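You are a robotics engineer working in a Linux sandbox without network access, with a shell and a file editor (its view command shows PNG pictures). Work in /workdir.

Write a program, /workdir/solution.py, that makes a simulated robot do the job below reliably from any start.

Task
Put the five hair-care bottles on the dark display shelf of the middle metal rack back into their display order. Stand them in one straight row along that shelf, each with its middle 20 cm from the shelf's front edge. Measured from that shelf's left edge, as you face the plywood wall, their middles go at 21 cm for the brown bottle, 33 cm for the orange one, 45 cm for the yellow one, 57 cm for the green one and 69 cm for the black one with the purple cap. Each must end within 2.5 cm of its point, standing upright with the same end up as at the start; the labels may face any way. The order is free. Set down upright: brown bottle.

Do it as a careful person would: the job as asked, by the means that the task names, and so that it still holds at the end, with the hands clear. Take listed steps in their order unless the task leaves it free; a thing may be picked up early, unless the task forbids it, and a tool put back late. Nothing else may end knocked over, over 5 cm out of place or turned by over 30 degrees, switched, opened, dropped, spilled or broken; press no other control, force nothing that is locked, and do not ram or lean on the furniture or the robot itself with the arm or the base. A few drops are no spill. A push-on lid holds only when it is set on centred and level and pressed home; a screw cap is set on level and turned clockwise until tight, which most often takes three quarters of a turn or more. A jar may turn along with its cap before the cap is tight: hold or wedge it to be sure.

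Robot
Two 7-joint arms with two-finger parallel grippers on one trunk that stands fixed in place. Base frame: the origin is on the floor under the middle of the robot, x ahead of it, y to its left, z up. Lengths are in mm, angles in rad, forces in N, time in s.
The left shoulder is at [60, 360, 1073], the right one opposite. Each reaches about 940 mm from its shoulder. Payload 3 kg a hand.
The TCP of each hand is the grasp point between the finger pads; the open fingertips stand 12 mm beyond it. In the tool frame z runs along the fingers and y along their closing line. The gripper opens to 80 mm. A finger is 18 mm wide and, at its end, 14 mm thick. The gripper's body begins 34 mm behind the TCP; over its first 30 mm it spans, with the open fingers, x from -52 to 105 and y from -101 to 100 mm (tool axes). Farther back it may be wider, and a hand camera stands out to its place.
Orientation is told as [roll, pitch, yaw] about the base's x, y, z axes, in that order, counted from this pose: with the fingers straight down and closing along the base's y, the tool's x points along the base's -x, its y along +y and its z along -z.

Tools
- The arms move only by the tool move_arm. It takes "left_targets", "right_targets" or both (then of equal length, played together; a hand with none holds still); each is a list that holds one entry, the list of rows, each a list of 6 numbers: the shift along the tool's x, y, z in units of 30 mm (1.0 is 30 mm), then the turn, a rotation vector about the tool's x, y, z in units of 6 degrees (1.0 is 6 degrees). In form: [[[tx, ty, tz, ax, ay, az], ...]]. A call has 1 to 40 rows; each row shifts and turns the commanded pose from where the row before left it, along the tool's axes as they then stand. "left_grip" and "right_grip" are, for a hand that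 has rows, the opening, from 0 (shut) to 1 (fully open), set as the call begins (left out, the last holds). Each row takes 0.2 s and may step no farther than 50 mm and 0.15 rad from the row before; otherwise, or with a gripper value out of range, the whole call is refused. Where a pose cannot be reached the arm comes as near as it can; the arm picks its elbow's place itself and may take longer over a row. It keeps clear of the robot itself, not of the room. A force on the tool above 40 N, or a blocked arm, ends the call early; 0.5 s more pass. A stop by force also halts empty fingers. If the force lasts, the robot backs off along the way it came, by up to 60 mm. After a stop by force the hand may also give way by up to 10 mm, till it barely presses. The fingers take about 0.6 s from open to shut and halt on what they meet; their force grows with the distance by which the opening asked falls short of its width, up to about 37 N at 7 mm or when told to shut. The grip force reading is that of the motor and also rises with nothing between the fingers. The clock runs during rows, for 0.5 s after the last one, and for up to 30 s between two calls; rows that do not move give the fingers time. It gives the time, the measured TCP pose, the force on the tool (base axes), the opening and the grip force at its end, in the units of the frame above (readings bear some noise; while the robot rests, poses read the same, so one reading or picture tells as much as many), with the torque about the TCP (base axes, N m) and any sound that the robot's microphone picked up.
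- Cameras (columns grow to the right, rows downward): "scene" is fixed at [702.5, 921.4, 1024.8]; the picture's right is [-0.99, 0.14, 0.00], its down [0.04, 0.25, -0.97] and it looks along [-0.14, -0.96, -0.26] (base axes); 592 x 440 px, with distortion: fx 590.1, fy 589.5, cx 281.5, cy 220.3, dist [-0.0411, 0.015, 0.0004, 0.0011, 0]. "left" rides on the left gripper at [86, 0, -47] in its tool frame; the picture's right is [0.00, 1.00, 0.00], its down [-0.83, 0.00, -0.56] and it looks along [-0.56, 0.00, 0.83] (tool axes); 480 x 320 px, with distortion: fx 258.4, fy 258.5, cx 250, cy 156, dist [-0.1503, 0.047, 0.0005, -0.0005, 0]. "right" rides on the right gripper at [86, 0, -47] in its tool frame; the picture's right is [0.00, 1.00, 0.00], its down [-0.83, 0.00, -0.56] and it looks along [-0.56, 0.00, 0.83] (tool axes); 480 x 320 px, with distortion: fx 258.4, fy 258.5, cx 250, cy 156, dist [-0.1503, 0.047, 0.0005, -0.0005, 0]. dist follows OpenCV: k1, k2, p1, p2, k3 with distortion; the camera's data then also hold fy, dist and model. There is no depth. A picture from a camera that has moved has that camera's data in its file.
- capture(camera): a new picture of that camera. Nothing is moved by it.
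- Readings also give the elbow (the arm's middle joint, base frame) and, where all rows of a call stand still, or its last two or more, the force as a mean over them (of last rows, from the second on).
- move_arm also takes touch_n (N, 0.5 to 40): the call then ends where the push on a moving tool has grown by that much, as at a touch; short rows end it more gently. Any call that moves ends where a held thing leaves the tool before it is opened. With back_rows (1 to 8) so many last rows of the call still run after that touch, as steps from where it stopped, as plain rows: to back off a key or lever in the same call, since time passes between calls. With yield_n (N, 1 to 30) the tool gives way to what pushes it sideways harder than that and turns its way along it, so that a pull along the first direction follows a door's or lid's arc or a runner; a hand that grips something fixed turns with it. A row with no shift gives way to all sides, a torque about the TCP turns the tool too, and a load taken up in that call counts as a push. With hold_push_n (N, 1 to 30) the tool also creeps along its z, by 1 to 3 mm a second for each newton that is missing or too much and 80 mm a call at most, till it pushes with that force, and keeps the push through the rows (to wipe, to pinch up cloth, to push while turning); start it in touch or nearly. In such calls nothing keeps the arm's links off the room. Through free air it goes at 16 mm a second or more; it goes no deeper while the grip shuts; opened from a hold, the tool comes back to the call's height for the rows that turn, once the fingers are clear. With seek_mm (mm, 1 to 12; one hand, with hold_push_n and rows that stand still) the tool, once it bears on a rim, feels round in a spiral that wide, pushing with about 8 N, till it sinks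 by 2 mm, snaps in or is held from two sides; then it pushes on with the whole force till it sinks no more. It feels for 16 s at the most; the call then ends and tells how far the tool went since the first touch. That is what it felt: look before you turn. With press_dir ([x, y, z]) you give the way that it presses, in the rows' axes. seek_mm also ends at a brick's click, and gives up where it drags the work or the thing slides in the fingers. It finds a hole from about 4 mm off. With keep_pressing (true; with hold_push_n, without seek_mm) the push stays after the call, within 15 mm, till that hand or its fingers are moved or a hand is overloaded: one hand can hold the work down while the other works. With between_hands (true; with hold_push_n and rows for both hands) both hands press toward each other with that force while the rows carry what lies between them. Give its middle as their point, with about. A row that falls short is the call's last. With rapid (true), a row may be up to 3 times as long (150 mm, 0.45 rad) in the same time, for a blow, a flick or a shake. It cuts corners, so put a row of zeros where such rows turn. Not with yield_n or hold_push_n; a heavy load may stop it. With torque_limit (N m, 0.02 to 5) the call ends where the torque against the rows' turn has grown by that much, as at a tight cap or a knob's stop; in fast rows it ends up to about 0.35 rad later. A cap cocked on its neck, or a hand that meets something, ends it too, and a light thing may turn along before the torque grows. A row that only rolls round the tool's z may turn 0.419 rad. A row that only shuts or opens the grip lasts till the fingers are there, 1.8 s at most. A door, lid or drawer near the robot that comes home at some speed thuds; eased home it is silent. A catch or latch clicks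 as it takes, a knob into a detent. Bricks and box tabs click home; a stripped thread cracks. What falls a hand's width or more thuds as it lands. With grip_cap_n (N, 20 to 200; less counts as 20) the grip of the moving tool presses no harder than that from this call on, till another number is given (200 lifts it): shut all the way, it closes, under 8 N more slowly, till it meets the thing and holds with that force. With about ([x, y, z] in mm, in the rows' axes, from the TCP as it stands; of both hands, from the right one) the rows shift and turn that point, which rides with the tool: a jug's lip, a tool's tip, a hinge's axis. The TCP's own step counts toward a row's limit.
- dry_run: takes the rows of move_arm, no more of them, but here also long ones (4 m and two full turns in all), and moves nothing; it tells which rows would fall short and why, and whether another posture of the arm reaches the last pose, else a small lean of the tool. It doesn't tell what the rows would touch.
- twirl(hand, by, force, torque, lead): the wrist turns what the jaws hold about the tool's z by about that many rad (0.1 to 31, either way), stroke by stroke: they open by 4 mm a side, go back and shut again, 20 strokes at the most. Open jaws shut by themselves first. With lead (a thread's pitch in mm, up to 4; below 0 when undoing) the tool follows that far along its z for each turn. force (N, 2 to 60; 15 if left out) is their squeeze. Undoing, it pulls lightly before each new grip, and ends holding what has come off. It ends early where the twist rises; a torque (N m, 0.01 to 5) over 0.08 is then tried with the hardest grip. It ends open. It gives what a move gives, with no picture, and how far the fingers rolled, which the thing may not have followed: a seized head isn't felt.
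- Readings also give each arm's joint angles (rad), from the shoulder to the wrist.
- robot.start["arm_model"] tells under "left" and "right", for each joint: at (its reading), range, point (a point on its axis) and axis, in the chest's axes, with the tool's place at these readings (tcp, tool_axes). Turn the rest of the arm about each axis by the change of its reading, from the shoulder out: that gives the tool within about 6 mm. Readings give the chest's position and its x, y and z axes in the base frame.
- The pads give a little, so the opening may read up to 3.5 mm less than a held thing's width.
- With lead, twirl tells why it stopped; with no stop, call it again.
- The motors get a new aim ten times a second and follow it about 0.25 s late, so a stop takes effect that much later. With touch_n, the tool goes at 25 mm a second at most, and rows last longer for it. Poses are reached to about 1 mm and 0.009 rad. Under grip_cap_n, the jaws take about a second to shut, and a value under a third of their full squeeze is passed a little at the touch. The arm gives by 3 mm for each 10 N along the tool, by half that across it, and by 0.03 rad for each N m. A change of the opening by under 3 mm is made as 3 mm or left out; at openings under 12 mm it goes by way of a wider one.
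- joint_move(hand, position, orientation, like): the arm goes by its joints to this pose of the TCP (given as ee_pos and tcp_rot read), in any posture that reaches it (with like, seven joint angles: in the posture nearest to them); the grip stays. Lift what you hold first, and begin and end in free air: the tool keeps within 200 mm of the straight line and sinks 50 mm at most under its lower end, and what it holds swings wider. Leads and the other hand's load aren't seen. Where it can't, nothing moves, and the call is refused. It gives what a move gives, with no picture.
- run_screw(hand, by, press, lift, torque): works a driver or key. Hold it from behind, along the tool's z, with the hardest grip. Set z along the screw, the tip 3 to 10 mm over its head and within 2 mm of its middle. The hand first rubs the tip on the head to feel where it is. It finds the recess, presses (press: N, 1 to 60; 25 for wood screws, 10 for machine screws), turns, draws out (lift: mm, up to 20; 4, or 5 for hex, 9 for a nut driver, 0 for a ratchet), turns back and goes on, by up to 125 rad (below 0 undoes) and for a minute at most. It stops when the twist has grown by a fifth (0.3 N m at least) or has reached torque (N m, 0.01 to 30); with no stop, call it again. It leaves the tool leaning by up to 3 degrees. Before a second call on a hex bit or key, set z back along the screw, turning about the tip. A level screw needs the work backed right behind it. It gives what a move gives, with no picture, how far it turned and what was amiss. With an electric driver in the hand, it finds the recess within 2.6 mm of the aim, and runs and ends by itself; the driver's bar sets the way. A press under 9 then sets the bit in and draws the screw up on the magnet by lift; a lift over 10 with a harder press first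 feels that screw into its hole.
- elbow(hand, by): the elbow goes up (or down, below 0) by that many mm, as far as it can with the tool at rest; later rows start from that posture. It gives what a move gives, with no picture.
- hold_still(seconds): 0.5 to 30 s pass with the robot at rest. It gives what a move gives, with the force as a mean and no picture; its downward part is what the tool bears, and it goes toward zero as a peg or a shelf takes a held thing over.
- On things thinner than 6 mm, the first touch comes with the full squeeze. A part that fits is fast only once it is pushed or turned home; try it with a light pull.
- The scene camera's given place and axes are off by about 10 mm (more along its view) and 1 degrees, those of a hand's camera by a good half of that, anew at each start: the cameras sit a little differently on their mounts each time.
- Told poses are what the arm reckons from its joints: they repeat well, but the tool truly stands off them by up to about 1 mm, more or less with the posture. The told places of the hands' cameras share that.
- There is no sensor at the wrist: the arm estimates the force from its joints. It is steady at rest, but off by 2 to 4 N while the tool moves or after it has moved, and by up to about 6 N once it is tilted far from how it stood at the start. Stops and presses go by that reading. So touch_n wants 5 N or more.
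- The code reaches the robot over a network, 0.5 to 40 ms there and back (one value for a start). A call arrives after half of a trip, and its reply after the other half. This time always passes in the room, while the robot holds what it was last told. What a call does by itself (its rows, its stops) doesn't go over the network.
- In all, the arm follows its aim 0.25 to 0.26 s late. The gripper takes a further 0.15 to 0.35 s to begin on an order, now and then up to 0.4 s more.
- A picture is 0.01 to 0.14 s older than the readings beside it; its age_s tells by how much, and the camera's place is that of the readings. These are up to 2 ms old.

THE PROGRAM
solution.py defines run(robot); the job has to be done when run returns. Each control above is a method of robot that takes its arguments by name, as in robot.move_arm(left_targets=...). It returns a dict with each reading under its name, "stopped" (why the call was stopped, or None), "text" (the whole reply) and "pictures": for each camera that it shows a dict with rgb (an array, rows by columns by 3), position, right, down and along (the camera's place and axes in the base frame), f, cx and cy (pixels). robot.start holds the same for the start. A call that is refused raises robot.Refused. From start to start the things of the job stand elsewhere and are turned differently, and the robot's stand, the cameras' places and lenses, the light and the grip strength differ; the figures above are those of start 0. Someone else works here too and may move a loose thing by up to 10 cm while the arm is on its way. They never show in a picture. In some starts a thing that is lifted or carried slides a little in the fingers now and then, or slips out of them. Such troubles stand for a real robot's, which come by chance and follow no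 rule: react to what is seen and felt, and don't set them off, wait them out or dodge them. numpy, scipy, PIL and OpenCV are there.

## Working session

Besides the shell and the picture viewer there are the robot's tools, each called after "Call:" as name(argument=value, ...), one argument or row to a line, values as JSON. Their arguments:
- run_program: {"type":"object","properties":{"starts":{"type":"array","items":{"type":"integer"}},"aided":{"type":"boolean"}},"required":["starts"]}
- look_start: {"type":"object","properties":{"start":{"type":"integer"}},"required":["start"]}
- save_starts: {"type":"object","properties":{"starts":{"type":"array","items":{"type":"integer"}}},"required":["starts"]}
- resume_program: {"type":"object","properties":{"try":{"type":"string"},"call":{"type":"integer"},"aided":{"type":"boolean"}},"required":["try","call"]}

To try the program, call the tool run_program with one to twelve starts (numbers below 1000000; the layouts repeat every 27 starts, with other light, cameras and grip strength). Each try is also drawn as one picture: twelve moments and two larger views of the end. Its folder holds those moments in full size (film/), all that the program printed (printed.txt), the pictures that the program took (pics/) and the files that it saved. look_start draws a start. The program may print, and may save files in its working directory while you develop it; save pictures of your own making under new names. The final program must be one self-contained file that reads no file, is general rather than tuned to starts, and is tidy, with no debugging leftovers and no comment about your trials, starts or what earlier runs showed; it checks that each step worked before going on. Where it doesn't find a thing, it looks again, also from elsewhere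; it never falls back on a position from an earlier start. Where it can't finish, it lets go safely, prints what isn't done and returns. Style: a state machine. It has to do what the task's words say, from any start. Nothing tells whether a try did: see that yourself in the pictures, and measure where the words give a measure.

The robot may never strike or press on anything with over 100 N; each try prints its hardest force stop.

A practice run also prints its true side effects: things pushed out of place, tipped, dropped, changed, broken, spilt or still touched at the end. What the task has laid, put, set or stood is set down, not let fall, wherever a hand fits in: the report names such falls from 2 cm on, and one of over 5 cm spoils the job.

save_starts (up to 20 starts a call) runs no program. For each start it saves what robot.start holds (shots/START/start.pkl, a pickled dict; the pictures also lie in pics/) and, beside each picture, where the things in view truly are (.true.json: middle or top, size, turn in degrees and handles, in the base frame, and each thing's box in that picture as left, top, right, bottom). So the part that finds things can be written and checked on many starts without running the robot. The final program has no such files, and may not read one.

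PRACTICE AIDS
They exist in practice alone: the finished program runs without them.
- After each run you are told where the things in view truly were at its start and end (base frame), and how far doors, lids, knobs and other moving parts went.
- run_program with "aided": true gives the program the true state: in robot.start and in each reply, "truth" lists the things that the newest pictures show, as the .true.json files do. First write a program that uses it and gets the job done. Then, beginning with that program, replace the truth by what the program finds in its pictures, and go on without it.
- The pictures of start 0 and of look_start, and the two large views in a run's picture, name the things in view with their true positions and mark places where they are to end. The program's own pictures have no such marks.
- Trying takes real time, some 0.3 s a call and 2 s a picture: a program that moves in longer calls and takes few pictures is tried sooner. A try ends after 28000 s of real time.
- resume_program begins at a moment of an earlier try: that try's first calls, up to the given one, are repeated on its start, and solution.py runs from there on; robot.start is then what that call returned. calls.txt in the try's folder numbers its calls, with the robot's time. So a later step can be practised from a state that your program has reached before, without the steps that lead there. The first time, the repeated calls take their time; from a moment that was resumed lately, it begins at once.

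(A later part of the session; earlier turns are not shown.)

View /workdir/pics/sheet_h.png

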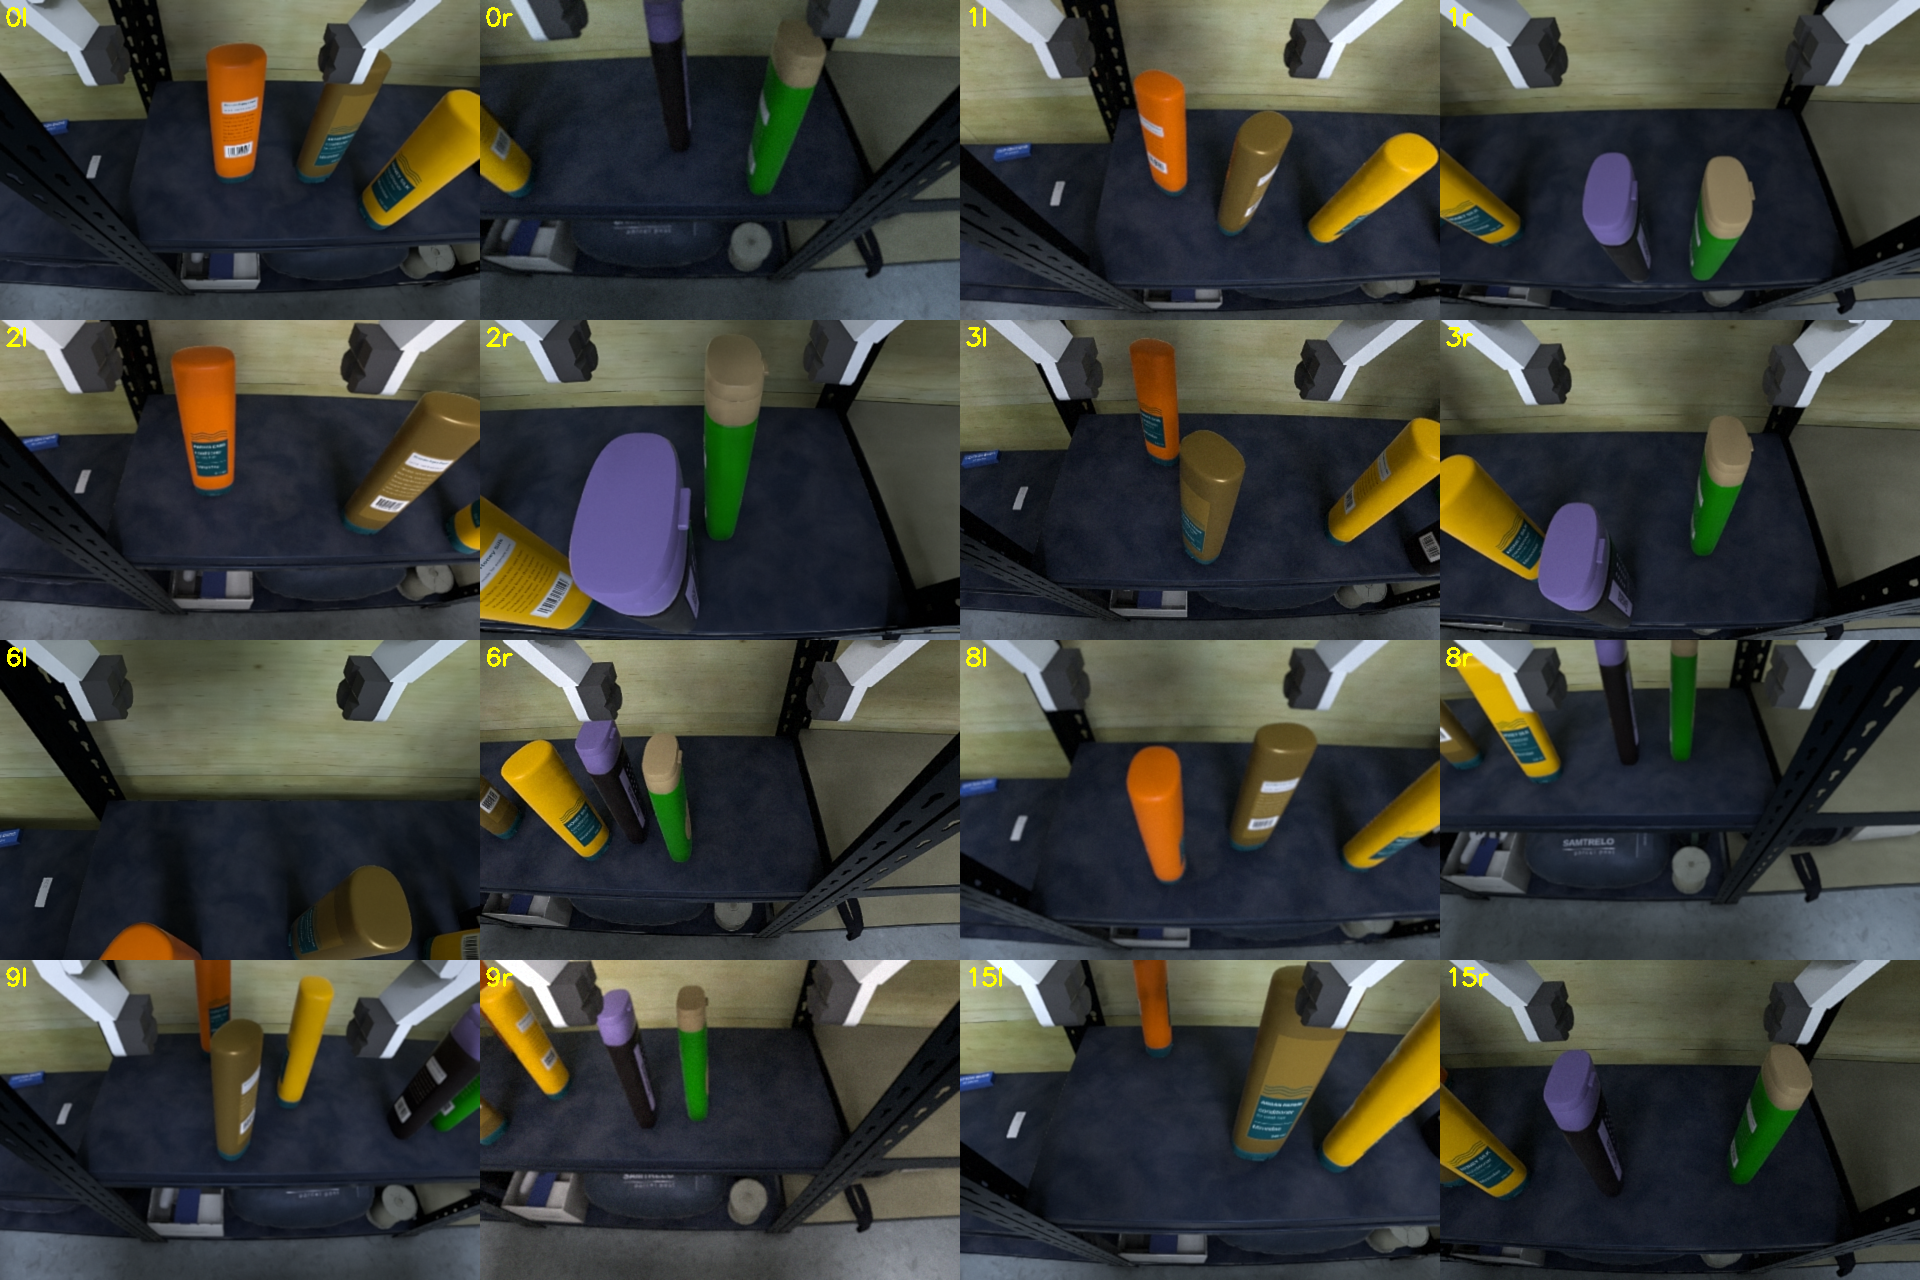

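Call:
look_start(
  start=19,
)

```text
clock: 0.0
left_ee_pos: [582.7, 273.3, 852.1]
left_tcp_rot: [0.0, 0.0, 0.0]
left_ft_force: [0.0, 0.0, 0.0]
left_torque: [0.0, 0.0, 0.0]
left_opening: 79.9
left_grip_force: 0.2
left_joint angles: [0.117, 0.314, 0.045, 2.297, -0.028, 0.532, 0.183]
left_elbow: [233.9, 336.0, 1348.1]
right_ee_pos: [626.1, -223.1, 868.8]
right_tcp_rot: [0.0, 0.0, 0.0]
right_ft_force: [0.0, 0.0, 0.0]
right_torque: [0.0, 0.0, 0.0]
right_opening: 79.9
right_grip_force: 0.0
right_joint angles: [0.154, 0.396, 0.084, 2.103, -0.054, 0.644, 0.274]
right_elbow: [253.9, -323.0, 1333.0]
chest position: [-0.0, -0.1, 1073.0]
chest axes: [[1.0, 0.0, 0.0], [0.0, 1.0, 0.0], [0.0, 0.0, 1.0]]
pictures: runs/004_start19/pics/000_scene.png, runs/004_start19/pics/000_right.png, runs/004_start19/pics/000_left.png
```

```bash
cd /workdir && python3 -c "
import cv2, numpy as np
a=cv2.imread('runs/004_start19/pics/000_scene.png');b=cv2.imread('runs/004_start19/pics/000_left.png');c=cv2.imread('runs/004_start19/pics/000_right.png')
a=cv2.resize(a,(861,640));
cv2.imwrite('pics/t.png',cv2.resize(np.hstack([a,np.vstack([b,c])]),None,fx=1.4,fy=1.4,interpolation=cv2.INTER_CUBIC))
"; ls runs/004_start19 runs/004_start19/pics; cat shots/19/pics/000_left.true.json; for s in 0 1 2 3 4 5; do cat shots/$s/pics/000_left.json; echo; done
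```

```text
runs/004_start19:
pics

runs/004_start19/pics:
000_left.json
000_left.png
000_right.json
000_right.png
000_scene.json
000_scene.png
{"time_s": 0.0, "things": [{"name": "conditioner bottle", "centre": [588.0, 69.0, 706.0], "size": [62.0, 44.0, 213.0], "yaw": -47.0, "tilt": 0, "foot_top_z": [600.0, 813.0], "box": [-3, 57, 104, 175]}, {"name": "middle rack display shelf", "top": [728.0, 100.0, 600.0], "size": [815.0, 327.0], "yaw": -90.0}, {"name": "conditioner bottle", "centre": [762.0, 366.0, 706.0], "size": [62.0, 44.0, 213.0], "yaw": -41.0, "tilt": 0, "foot_top_z": [600.0, 813.0], "box": [291, 174, 393, 333]}, {"name": "conditioner bottle", "centre": [612.0, 164.0, 706.0], "size": [62.0, 44.0, 213.0], "yaw": 134.0, "tilt": 0, "foot_top_z": [600.0, 813.0], "box": [16, 74, 183, 271]}, {"name": "shampoo bottle", "centre": [649.0, -262.0, 703.0], "size": [63.0, 36.0, 206.0], "yaw": 0.0, "tilt": 0, "foot_top_z": [600.0, 806.0]}, {"name": "shampoo bottle", "centre": [691.0, -84.0, 705.0], "size": [67.0, 38.0, 211.0], "yaw": 0.0, "tilt": 0, "foot_top_z": [600.0, 811.0], "box": [-3, 154, 31, 199]}, {"name": "flip lid", "centre": [649.0, -262.0, 810.0], "handles": [[649.0, -282.0, 807.0]], "moves": "turns", "axis": [-1.0, 0.0, 0.0], "pivot": [649.0, -244.0, 806.0], "now": -0.0, "shut_open": [0.0, 165.0]}, {"name": "flip lid", "centre": [691.0, -84.0, 815.0], "handles": [[691.0, -104.0, 812.0]], "moves": "turns", "axis": [-1.0, 0.0, 0.0], "pivot": [691.0, -66.0, 811.0], "now": -0.0, "shut_open": [0.0, 165.0]}, {"name": "flip lid", "centre": [612.0, 164.0, 605.0], "handles": [[629.0, 180.0, 608.0]], "moves": "turns", "axis": [-0.69, 0.72, 0.0], "pivot": [596.0, 149.0, 609.0], "now": 0.0, "shut_open": [0.0, 165.0]}, {"name": "flip lid", "centre": [762.0, 366.0, 605.0],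 "handles": [[747.0, 348.0, 608.0]], "moves": "turns", "axis": [0.76, -0.65, 0.0], "pivot": [776.0, 383.0, 609.0], "now": 0.0, "shut_open": [0.0, 165.0], "box": [297, 179, 311, 191]}, {"name": "flip lid", "centre": [588.0, 69.0, 605.0], "handles": [[571.0, 53.0, 608.0]], "moves": "turns", "axis": [0.68, -0.73, 0.0], "pivot": [604.0, 84.0, 609.0], "now": 0.0, "shut_open": [0.0, 165.0]}]}{"position": [443.3, 290.9, 947.7], "right": [-0.001, 1.0, 0.0011], "down": [0.8266, 0.0002, 0.5628], "along": [0.5628, 0.0015, -0.8266], "f": 258.4, "cx": 250.0, "cy": 156.0, "fy": 258.5, "dist": [-0.1503, 0.047, 0.0005, -0.0005, 0], "model": "radial", "age_s": 0.114}
{"position": [490.6, 297.7, 985.3], "right": [0.001, 1.0, 0.0005], "down": [0.8267, -0.0011, 0.5626], "along": [0.5626, -0.0001, -0.8267], "f": 258.4, "cx": 250.0, "cy": 156.0, "fy": 258.5, "dist": [-0.1503, 0.047, 0.0005, -0.0005, 0], "model": "radial", "age_s": 0.045}
{"position": [436.0, 270.4, 942.0], "right": [0.0023, 1.0, 0.0007], "down": [0.8268, -0.0023, 0.5626], "along": [0.5626, -0.0006, -0.8268], "f": 258.4, "cx": 250.0, "cy": 156.0, "fy": 258.5, "dist": [-0.1503, 0.047, 0.0005, -0.0005, 0], "model": "radial", "age_s": 0.026}
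{"position": [468.9, 204.6, 968.4], "right": [-0.0002, 1.0, 0.0001], "down": [0.8262, 0.0001, 0.5634], "along": [0.5634, 0.0002, -0.8262], "f": 258.4, "cx": 250.0, "cy": 156.0, "fy": 258.5, "dist": [-0.1503, 0.047, 0.0005, -0.0005, 0], "model": "radial", "age_s": 0.03}
{"position": [456.9, 238.6, 951.2], "right": [0.0018, 1.0, 0.0018], "down": [0.8266, -0.0025, 0.5628], "along": [0.5628, 0.0005, -0.8266], "f": 258.4, "cx": 250.0, "cy": 156.0, "fy": 258.5, "dist": [-0.1503, 0.047, 0.0005, -0.0005, 0], "model": "radial", "age_s": 0.049}
{"position": [422.7, 234.3, 918.4], "right": [0.0014, 1.0, -0.0008], "down": [0.8269, -0.0007, 0.5624], "along": [0.5624, -0.0015, -0.8269], "f": 258.4, "cx": 250.0, "cy": 156.0, "fy": 258.5, "dist": [-0.1503, 0.047, 0.0005, -0.0005, 0], "model": "radial", "age_s": 0.037}
```

View /workdir/pics/t.png

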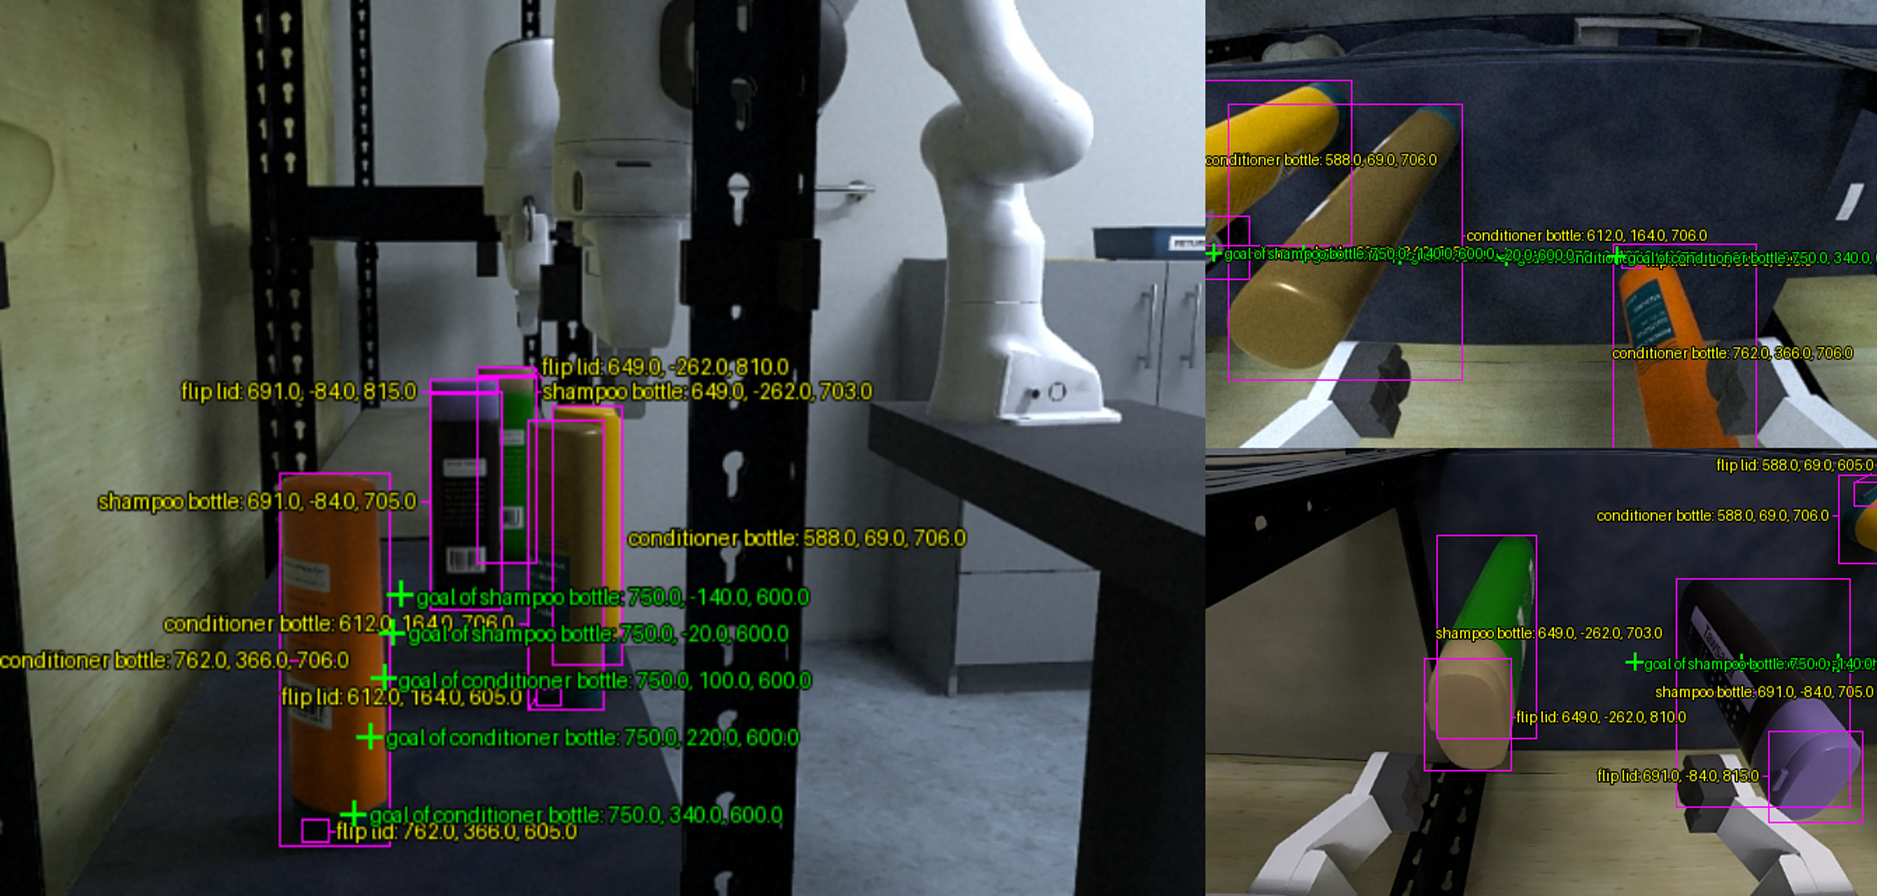

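```bash
cd /workdir && cat > dev.py <<'E'
import pickle, json, numpy as np, cv2
def load(s): return pickle.load(open(f'shots/{s}/start.pkl','rb'))
def truth(s):
    th={}
    for c in ('scene','left','right'):
        for t in json.load(open(f'shots/{s}/pics/000_{c}.true.json'))['things']:
            if 'lid' in t['name']: continue
            th[(t['name'],tuple(t.get('centre',t.get('top'))))]=t
    return list(th.values())
def shelf(s):
    for q in (s,s%27,s%27+27):
        try:
            for t in truth(q):
                if 'shelf' in t['name']: return np.array(t['top'])
        except FileNotFoundError: pass
    return np.array([728,0,600.])
def project(p,P):
    P=np.asarray(P,float)
    R=np.array([p['right'],p['down'],p['along']],float)
    c=(P-np.array(p['position']))@R.T
    z=np.maximum(c[...,2],1e-3)
    x=c[...,0]/z;y=c[...,1]/z
    k1,k2,p1,p2,k3=p['dist'];r2=x*x+y*y
    d=1+k1*r2+k2*r2*r2+k3*r2**3
    u=x*d+2*p1*x*y+p2*(r2+2*x*x);v=y*d+p1*(r2+2*y*y)+2*p2*x*y
    uv=np.stack([u*p['f']+p['cx'],v*p['fy']+p['cy']],-1)
    uv[(c[...,2]<10)|(r2>2.5)]=-1e4
    return uv
def rect(p,x0,x1,y0,y1,z,res=1.0):
    X,Y=np.meshgrid(np.arange(x1,x0,-res),np.arange(y1,y0,-res),indexing='ij')
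    uv=project(p,np.stack([X,Y,np.full_like(X,z,dtype=float)],-1)).astype(np.float32)
    return cv2.remap(p['rgb'],uv[...,0],uv[...,1],cv2.INTER_CUBIC)
def gamma(im,g=0.5): return (255*(im/255.)**g).astype(np.uint8)
def line(im,p,a,b,col=(255,0,0),k=1):
    uv=project(p,np.linspace(a,b,40))
    for i in range(39):
        if uv[i,0]>-1e3 and uv[i+1,0]>-1e3:
            cv2.line(im,tuple(((uv[i]+.5)*k-.5).round().astype(int)),tuple(((uv[i+1]+.5)*k-.5).round().astype(int)),col,1)
E
python3 - <<'E'
from dev import *
ims=[]
for s in (0,1,3,6):
    st=load(s);sh=shelf(s)
    row=[]
    for c in ('left','right'):
        y1=600 if c=='left' else 100
        im=gamma(rect(st['pictures'][c],sh[0]-278,sh[0]+222,sh[1]+y1-700,sh[1]+y1,600)).copy()
        for x in (-178,178): 
            for u in range(0,700,20): cv2.circle(im,(u,222-x),1,(255,0,0),-1)
        for y in (450,-450): 
            for v in range(0,500,20): cv2.circle(im,(y1-y,v),1,(255,0,0),-1)
        row.append(im)
    ims.append(np.hstack(row))
cv2.imwrite('pics/t.png',np.vstack(ims)[...,::-1])
E
```

```text
(no output)
```

View /workdir/pics/t.png

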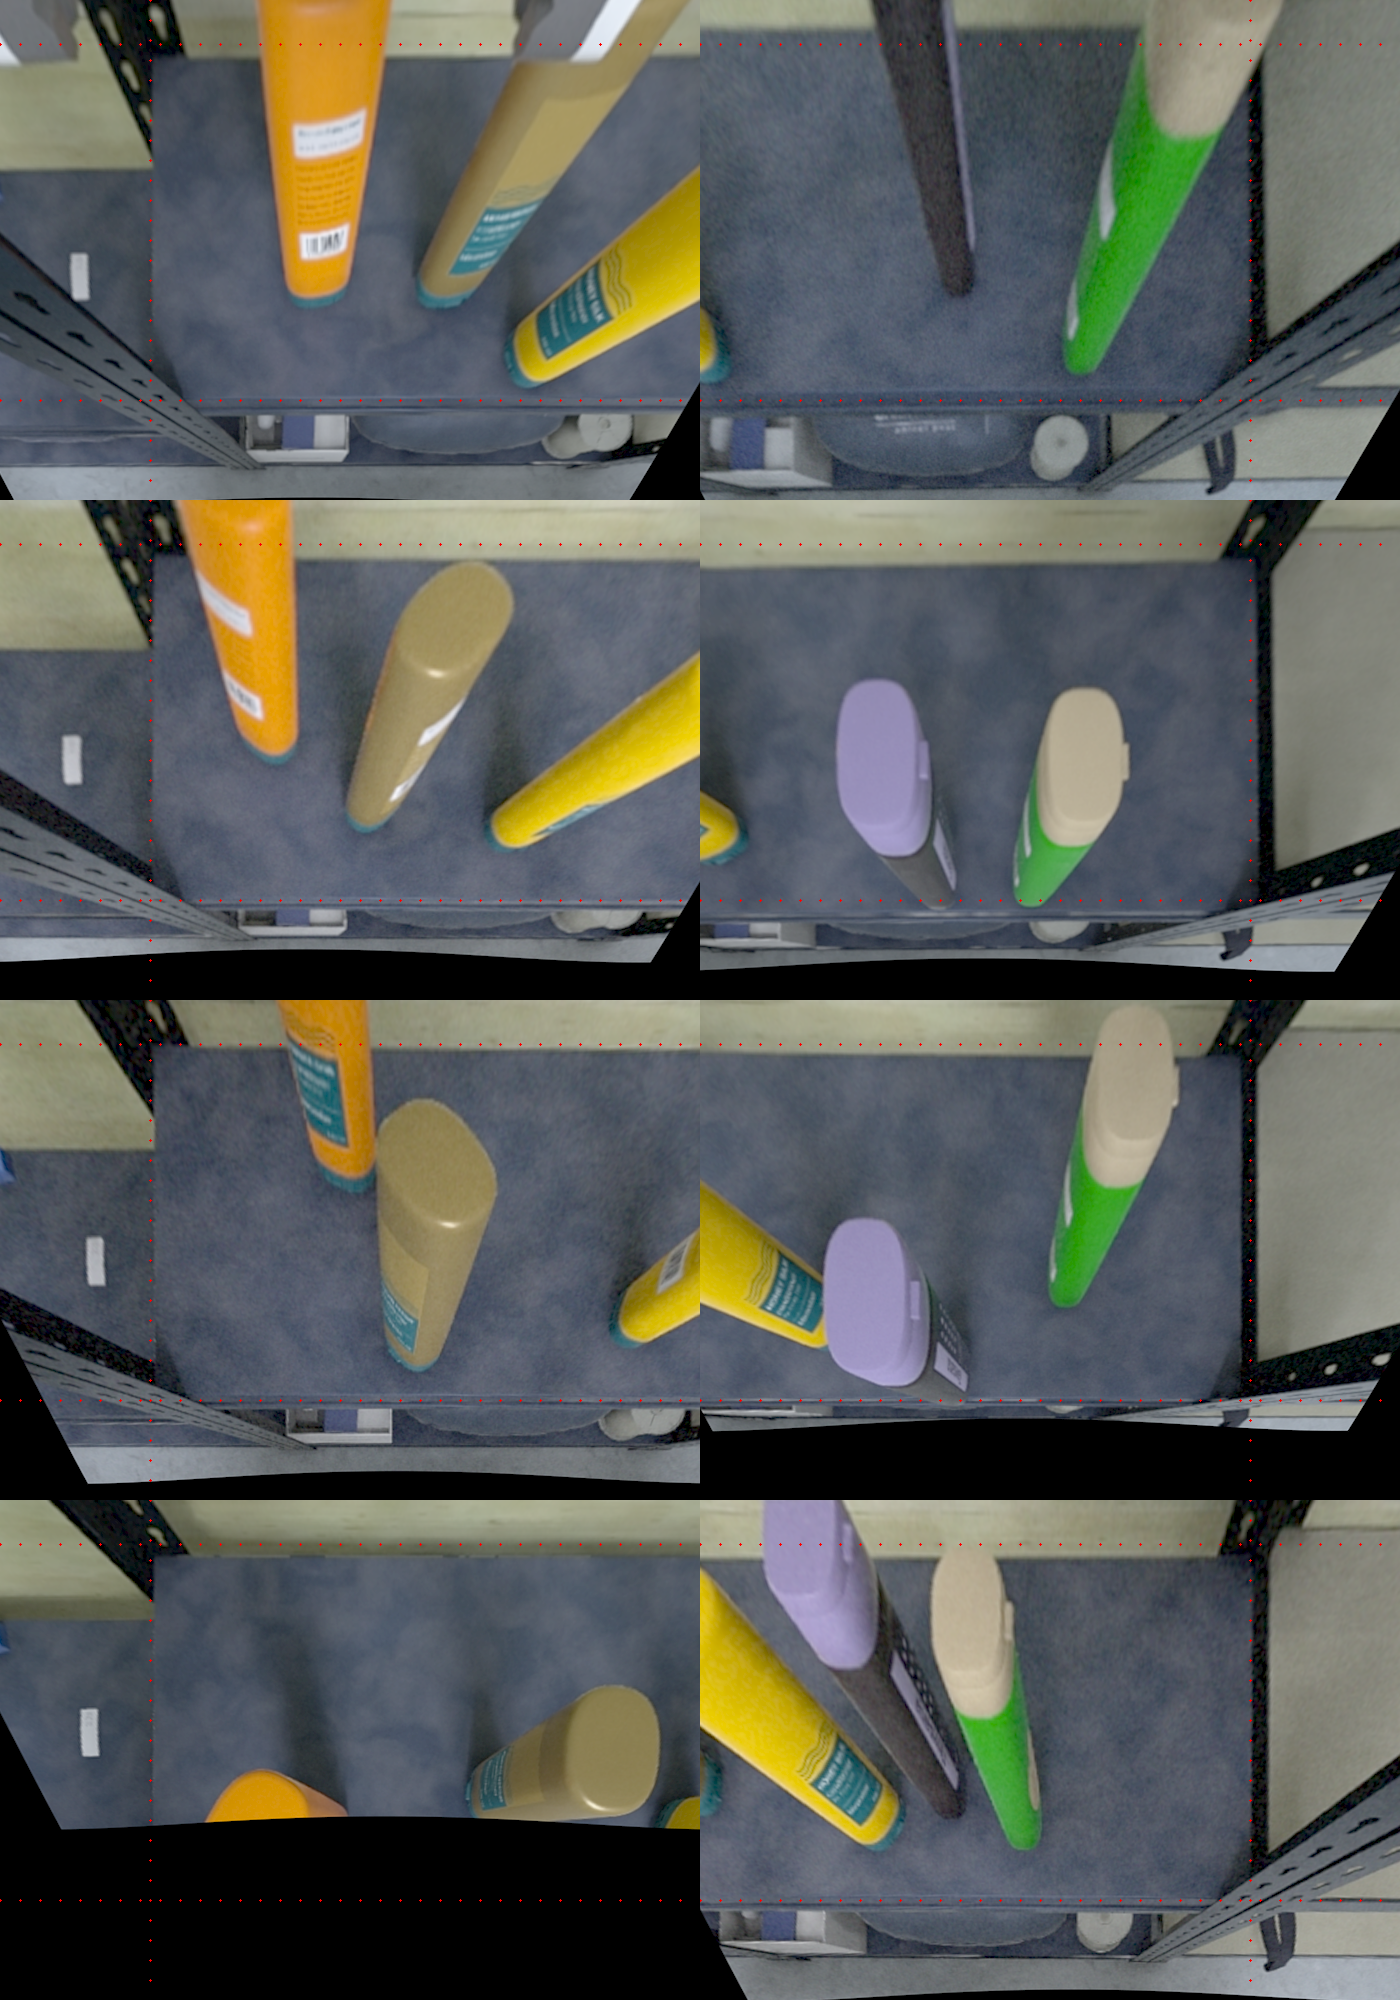

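```bash
cd /workdir && cat > wire.py <<'E'
from dev import *
import sys
def box(im,p,lo,hi,col,k):
    import itertools
    for ax in range(3):
        o=[i for i in range(3) if i!=ax]
        for a,b in itertools.product((0,1),(0,1)):
            A=np.zeros(3);A[o[0]]=(lo,hi)[a][o[0]];A[o[1]]=(lo,hi)[b][o[1]];B=A.copy();A[ax]=lo[ax];B[ax]=hi[ax]
            line(im,p,A,B,col,k)
def draw(p,sh,k=2):
    im=cv2.resize(gamma(p['rgb'],0.55),None,fx=k,fy=k,interpolation=cv2.INTER_CUBIC)
    o=np.array([sh[0]-178,sh[1],0])
    box(im,p,o+[0,-450,570],o+[345,450,600],(255,0,0),k)
    for x in (0,345):
        for y in (-450,450):
            line(im,p,o+[x,y,0],o+[x,y,2000],(0,255,0),k)
            for z in range(600,2000,100):
                uv=project(p,o+[x,y,z])
                if uv[0]>-1e3: cv2.putText(im,f'-{z}',tuple((uv*k).astype(int)+[0,4]),0,0.4,(0,255,255),1)
    return im
if __name__=='__main__':
    ims=[draw(load(s)['pictures']['scene'],shelf(s)) for s in map(int,sys.argv[1:])]
    cv2.imwrite('pics/t.png',np.vstack([np.hstack(ims[:2]),np.hstack(ims[2:])])[...,::-1])
E
python3 wire.py 5 1 23 6
```

```text
(no output)
```

View /workdir/pics/t.png

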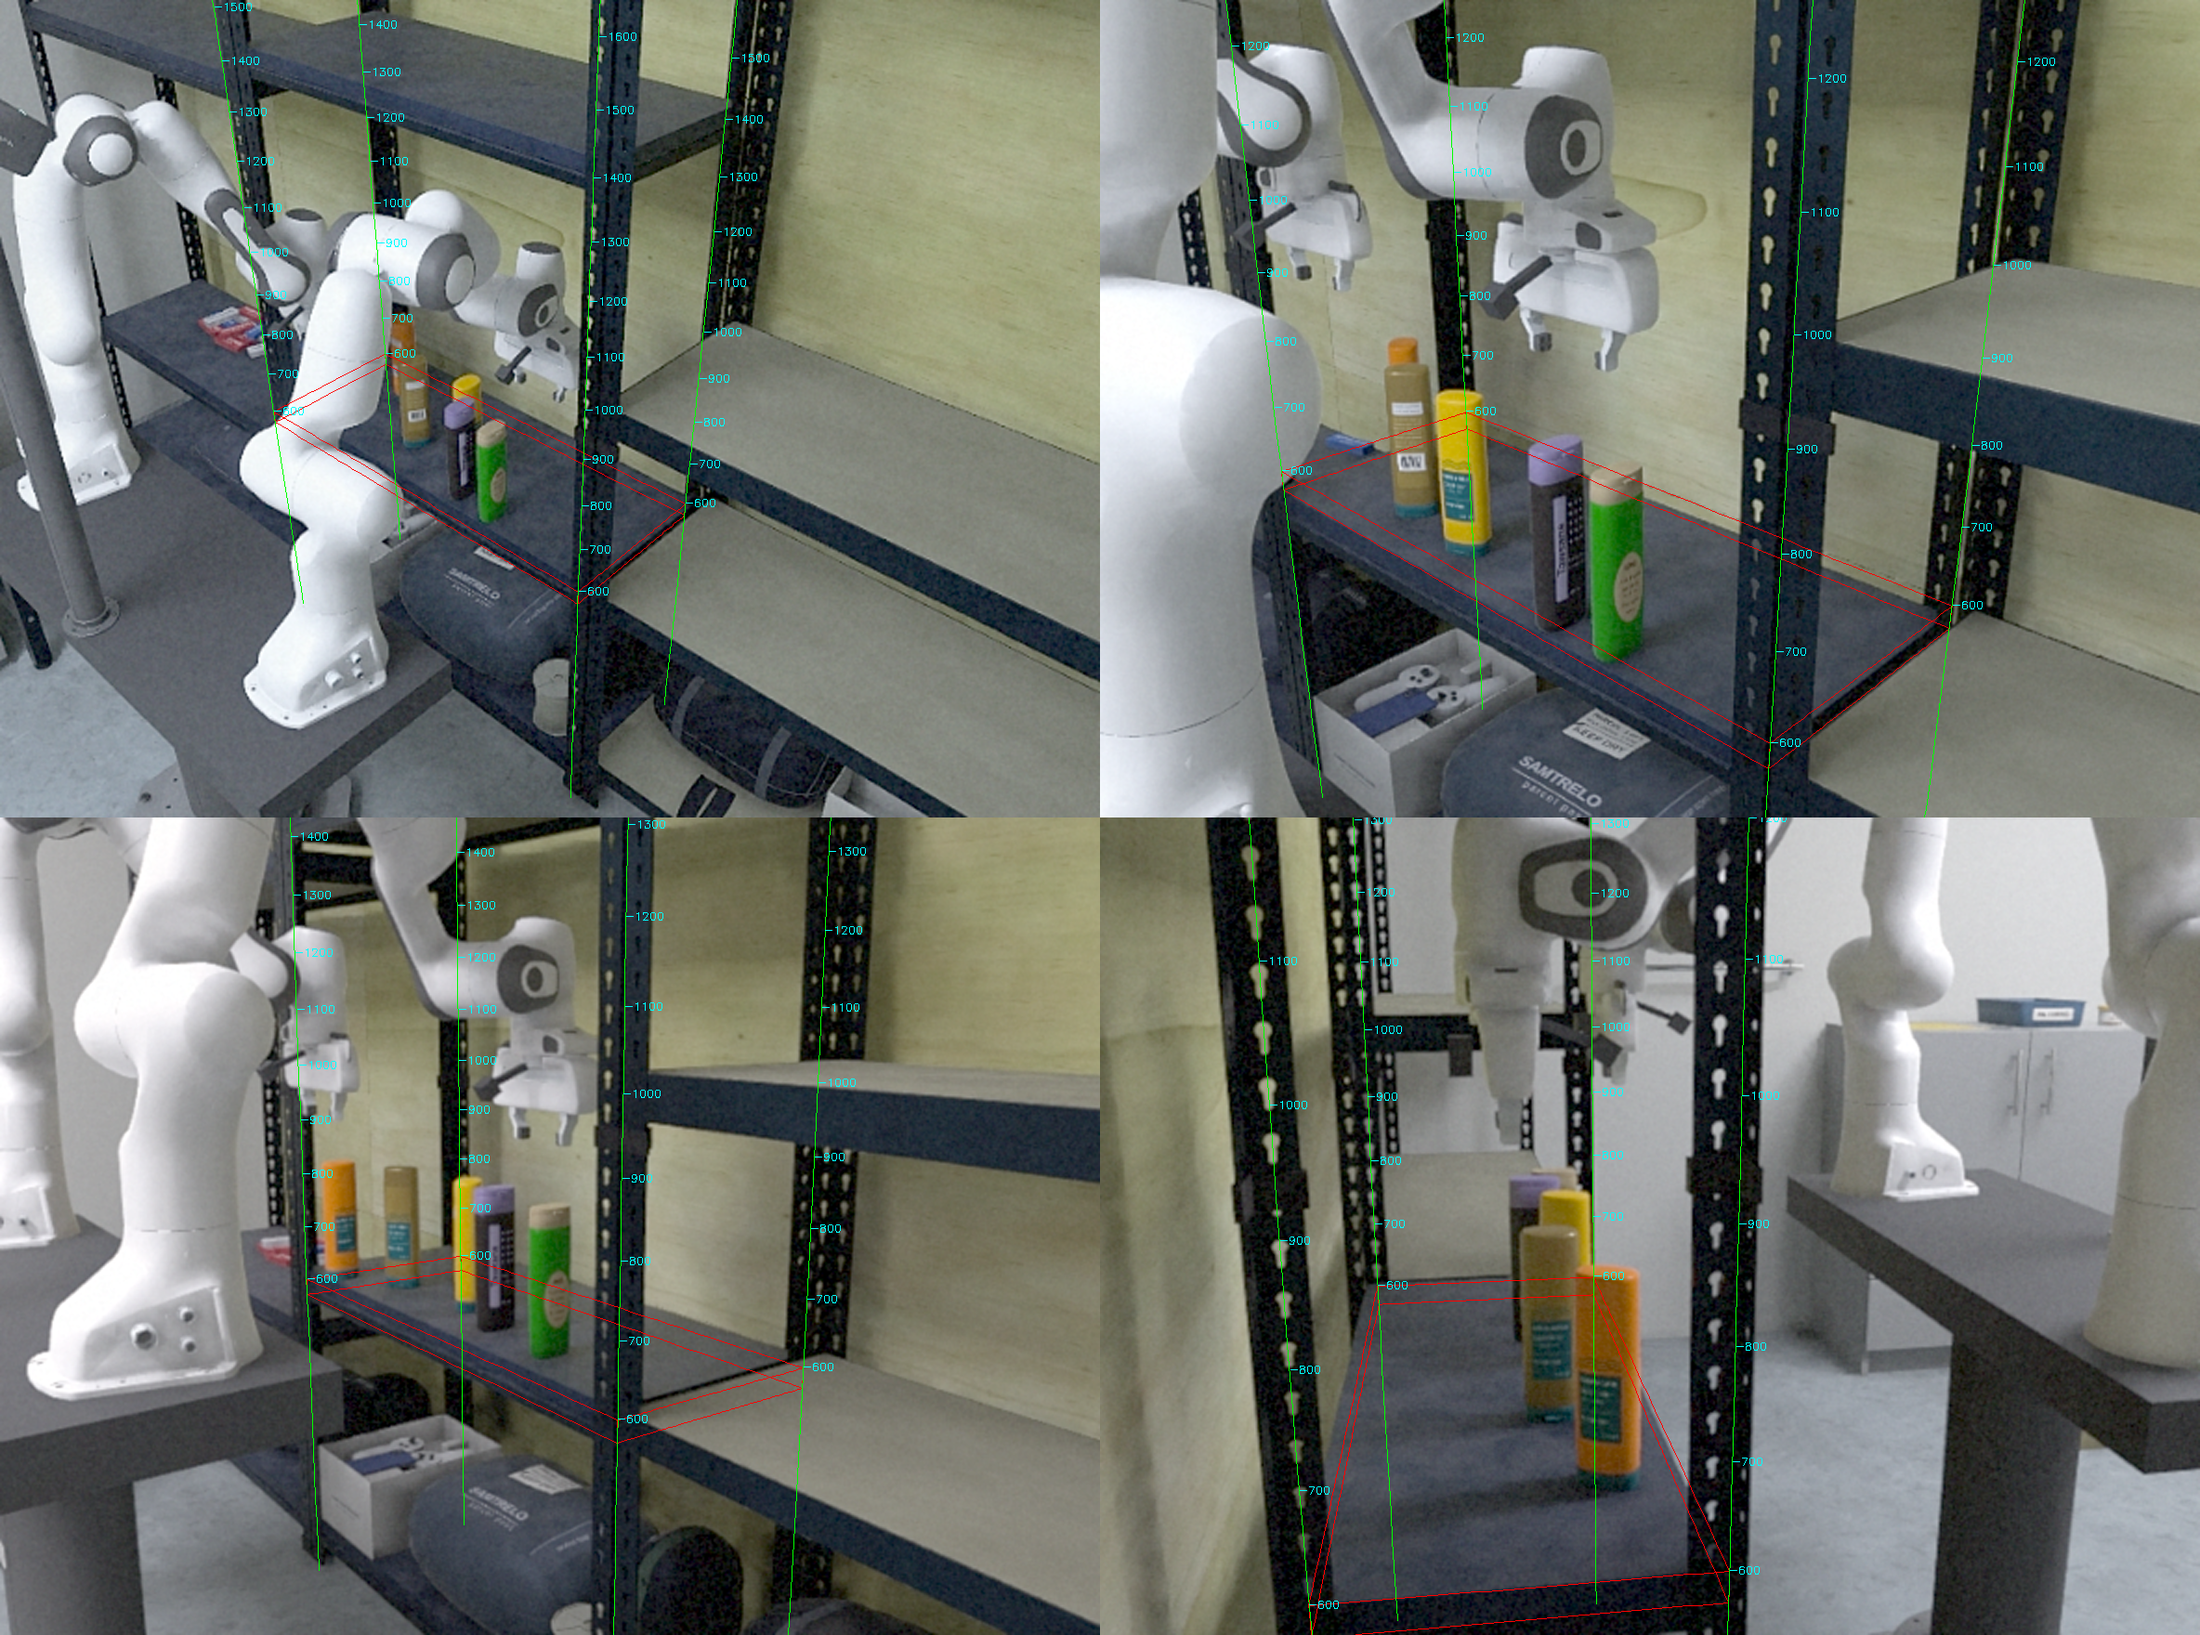

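```bash
cd /workdir && cat > solution.py <<'E'
import numpy as np, pickle, time
from scipy.spatial.transform import Rotation as Rot
R0=np.diag([-1.,1,-1])
def rot(rpy): return Rot.from_euler('xyz',rpy).as_matrix()@R0
def pose(r,h): return np.array(r[h+'_ee_pos'],float),rot(r[h+'_tcp_rot'])
def count(a,b): return int(max(1,np.ceil(np.linalg.norm(b[0]-a[0])/35),np.ceil(Rot.from_matrix(a[1].T@b[1]).magnitude()/0.13)))
def rows(a,b,n):
    w=Rot.from_matrix(a[1].T@b[1]).as_rotvec()/n; d=(b[0]-a[0])/n; R=a[1]; out=[]
    for i in range(n):
        out.append([*(R.T@d/30),*(w/np.radians(6))]); R=R@Rot.from_rotvec(w).as_matrix()
    return [[float(v) for v in r] for r in out]
def run(robot):
    st={'r':robot.start}; log=[]
    def go(L,Rr):
        a,b=pose(st['r'],'left'),pose(st['r'],'right')
        n=max(count(a,L),count(b,Rr))
        st['r']=robot.move_arm(left_targets=[rows(a,L,n)+[[0]*6]],right_targets=[rows(b,Rr,n)+[[0]*6]])
        print(st['r']['text'],list(st['r'].keys()),list(st['r'].get('pictures',{})))
    def snap():
        for h in ('left','right'):
            c=robot.capture(camera=h); log.append((h,c,st['r']))
        print(c['text'],list(c.keys()))
    a,b=pose(st['r'],'left'),pose(st['r'],'right')
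    go((np.array([*a[0][:2],1000]),a[1]),(np.array([*b[0][:2],1000]),b[1]))
    d=np.radians
    for x,y,z,r,p,yw in [(500,200,1000,0,0,0),(500,240,1050,0,15,-35),(520,160,1050,0,15,35),(600,220,1030,0,10,0),(560,170,1000,0,0,60),(560,240,960,0,0,-50),(480,200,950,0,-10,0)]:
        go((np.array([x,y,z]),rot(d([r,p,0]))*0+Rot.from_euler('z',d(yw)).as_matrix()@rot(d([r,p,0]))),(np.array([x,-y,z]),Rot.from_euler('z',d(-yw)).as_matrix()@rot(d([-r,p,0]))))
        snap()
    x=robot.dry_run(left_targets=[[[-15,0,5,0,0,0]]])
    print(x['text'],x.keys())
    pickle.dump((robot.start,log),open('log.pkl','wb'))
E
```

```text
(no output)
```

Call:
run_program(
  starts=[0],
  aided=true,
)

```text
start 0: the program ran to its end; ended at 18 s after 23 calls; force stops 0; side effects: none; picture: runs/005_start0/film.png
truly, at the start (base frame, mm): conditioner bottle middle [592.0, 69.0, 706.0], turned -168.0 degrees; middle rack display shelf top [728.0, 0.0, 600.0], turned -90.0 degrees; conditioner bottle middle [666.0, 281.0, 706.0], turned 102.0 degrees; conditioner bottle middle [666.0, 152.0, 706.0], turned -77.0 degrees; shampoo bottle middle [594.0, -285.0, 703.0], turned 0.0 degrees; shampoo bottle middle [669.0, -169.0, 705.0], turned 0.0 degrees; flip lid middle [594.0, -285.0, 810.0], turned to -0.0 degrees (shut 0.0, open 165.0); flip lid middle [669.0, -169.0, 815.0], turned to -0.0 degrees (shut 0.0, open 165.0); flip lid middle [666.0, 281.0, 605.0], turned to 0.0 degrees (shut 0.0, open 165.0); flip lid middle [666.0, 152.0, 605.0], turned to 0.0 degrees (shut 0.0, open 165.0); flip lid middle [592.0, 69.0, 605.0], turned to 0.0 degrees (shut 0.0, open 165.0)
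truly, at the end (base frame, mm): conditioner bottle middle [592.0, 69.0, 706.0], turned -168.0 degrees; middle rack display shelf top [728.0, 0.0, 600.0], turned -90.0 degrees; conditioner bottle middle [666.0, 281.0, 706.0], turned 102.0 degrees; conditioner bottle middle [666.0, 152.0, 706.0], turned -77.0 degrees; shampoo bottle middle [594.0, -285.0, 703.0], turned 0.0 degrees; shampoo bottle middle [669.0, -169.0, 705.0], turned 0.0 degrees; flip lid middle [594.0, -285.0, 810.0], turned to -0.0 degrees (shut 0.0, open 165.0); flip lid middle [669.0, -169.0, 815.0], turned to -0.0 degrees (shut 0.0, open 165.0); flip lid middle [592.0, 69.0, 605.0], turned to 0.0 degrees (shut 0.0, open 165.0); flip lid middle [666.0, 152.0, 605.0], turned to 0.0 degrees (shut 0.0, open 165.0); flip lid middle [666.0, 281.0, 605.0], turned to 0.0 degrees (shut 0.0, open 165.0)
truly, parts that move: flip lid turns from 0 (shut) to 165 (open) degrees: -0 at the start, -0 to -0 on the way, -0 at the end; flip lid turns from 0 (shut) to 165 (open) degrees: -0 at the start, -0 to -0 on the way, -0 at the end; flip lid turns from 0 (shut) to 165 (open) degrees: 0 at the start, 0 to 0 on the way, 0 at the end; flip lid turns from 0 (shut) to 165 (open) degrees: 0 at the start, 0 to 0 on the way, 0 at the end; flip lid turns from 0 (shut) to 165 (open) degrees: 0 at the start, 0 to 0 on the way, 0 at the end
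right_torque: [-0.11, 0.18, 0.04]
right_opening: 80.0
right_grip_force: 0.0
right_joint angles: [0.78, 0.058, -0.548, 2.316, 0.049, 0.778, -0.679]
right_elbow: [153.0, -327.8, 1384.0]
left joints allow a turn about the tool's z of: [2.967, -2.618]
right joints allow a turn about the tool's z of: [3.316, -2.967]
chest position: [0.0, -0.1, 1072.9]
chest axes: [[1.0, 0.0, 0.0], [0.0, 1.0, 0.0], [0.0, 0.0, 1.0]] ['stopped', 'text', 'clock', 'left_ee_pos', 'left_tcp_rot', 'left_ft_force', 'left_torque', 'left_opening', 'left_grip_force', 'left_joint angles', 'left_elbow', 'right_ee_pos', 'right_tcp_rot', 'right_ft_force', 'right_torque', 'right_opening', 'right_grip_force', 'right_joint angles', 'right_elbow', "left joints allow a turn about the tool's z of", "right joints allow a turn about the tool's z of", 'chest position', 'chest axes', 'truth', 'pictures'] []
taken ['stopped', 'text', 'taken', 'truth', 'pictures']
clock: 17.8
left_ee_pos: [480.5, 200.0, 949.9]
left_tcp_rot: [-0.002, -0.176, 0.002]
left_ft_force: [-1.6, -0.4, -1.9]
left_torque: [0.03, -0.2, -0.02]
left_opening: 80.0
left_grip_force: 0.0
left_joint angles: [0.143, -0.157, 0.236, 2.653, -0.059, 0.48, 0.431]
left_elbow: [86.7, 337.0, 1398.0]
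right_ee_pos: [480.9, -200.0, 949.6]
right_tcp_rot: [-0.003, -0.175, -0.003]
right_ft_force: [1.6, -0.2, -0.2]
right_torque: [0.07, -0.06, -0.01]
right_opening: 80.0
right_grip_force: 0.1
right_joint angles: [0.84, -0.168, -0.489, 2.642, -0.298, 0.503, 0.606]
right_elbow: [101.9, -372.0, 1397.0]
left joints allow a turn about the tool's z of: [4.189, -1.745]
right joints allow a turn about the tool's z of: [1.571, -4.712]
chest position: [0.0, -0.1, 1072.9]
chest axes: [[1.0, 0.0, -0.0001], [0.0, 1.0, 0.0], [0.0001, 0.0, 1.0]] ['stopped', 'text', 'clock', 'left_ee_pos', 'left_tcp_rot', 'left_ft_force', 'left_torque', 'left_opening', 'left_grip_force', 'left_joint angles', 'left_elbow', 'right_ee_pos', 'right_tcp_rot', 'right_ft_force', 'right_torque', 'right_opening', 'right_grip_force', 'right_joint angles', 'right_elbow', "left joints allow a turn about the tool's z of", "right joints allow a turn about the tool's z of", 'chest position', 'chest axes', 'truth', 'pictures'] []
taken ['stopped', 'text', 'taken', 'truth', 'pictures']
left hand would fall short: row 1 (row 1: the arm is stretched; short by 64.0 mm and 0.0 rad; no clear posture reaches the last pose from here) dict_keys(['stopped', 'text', 'left hand would fall short', 'truth', 'pictures'])
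```

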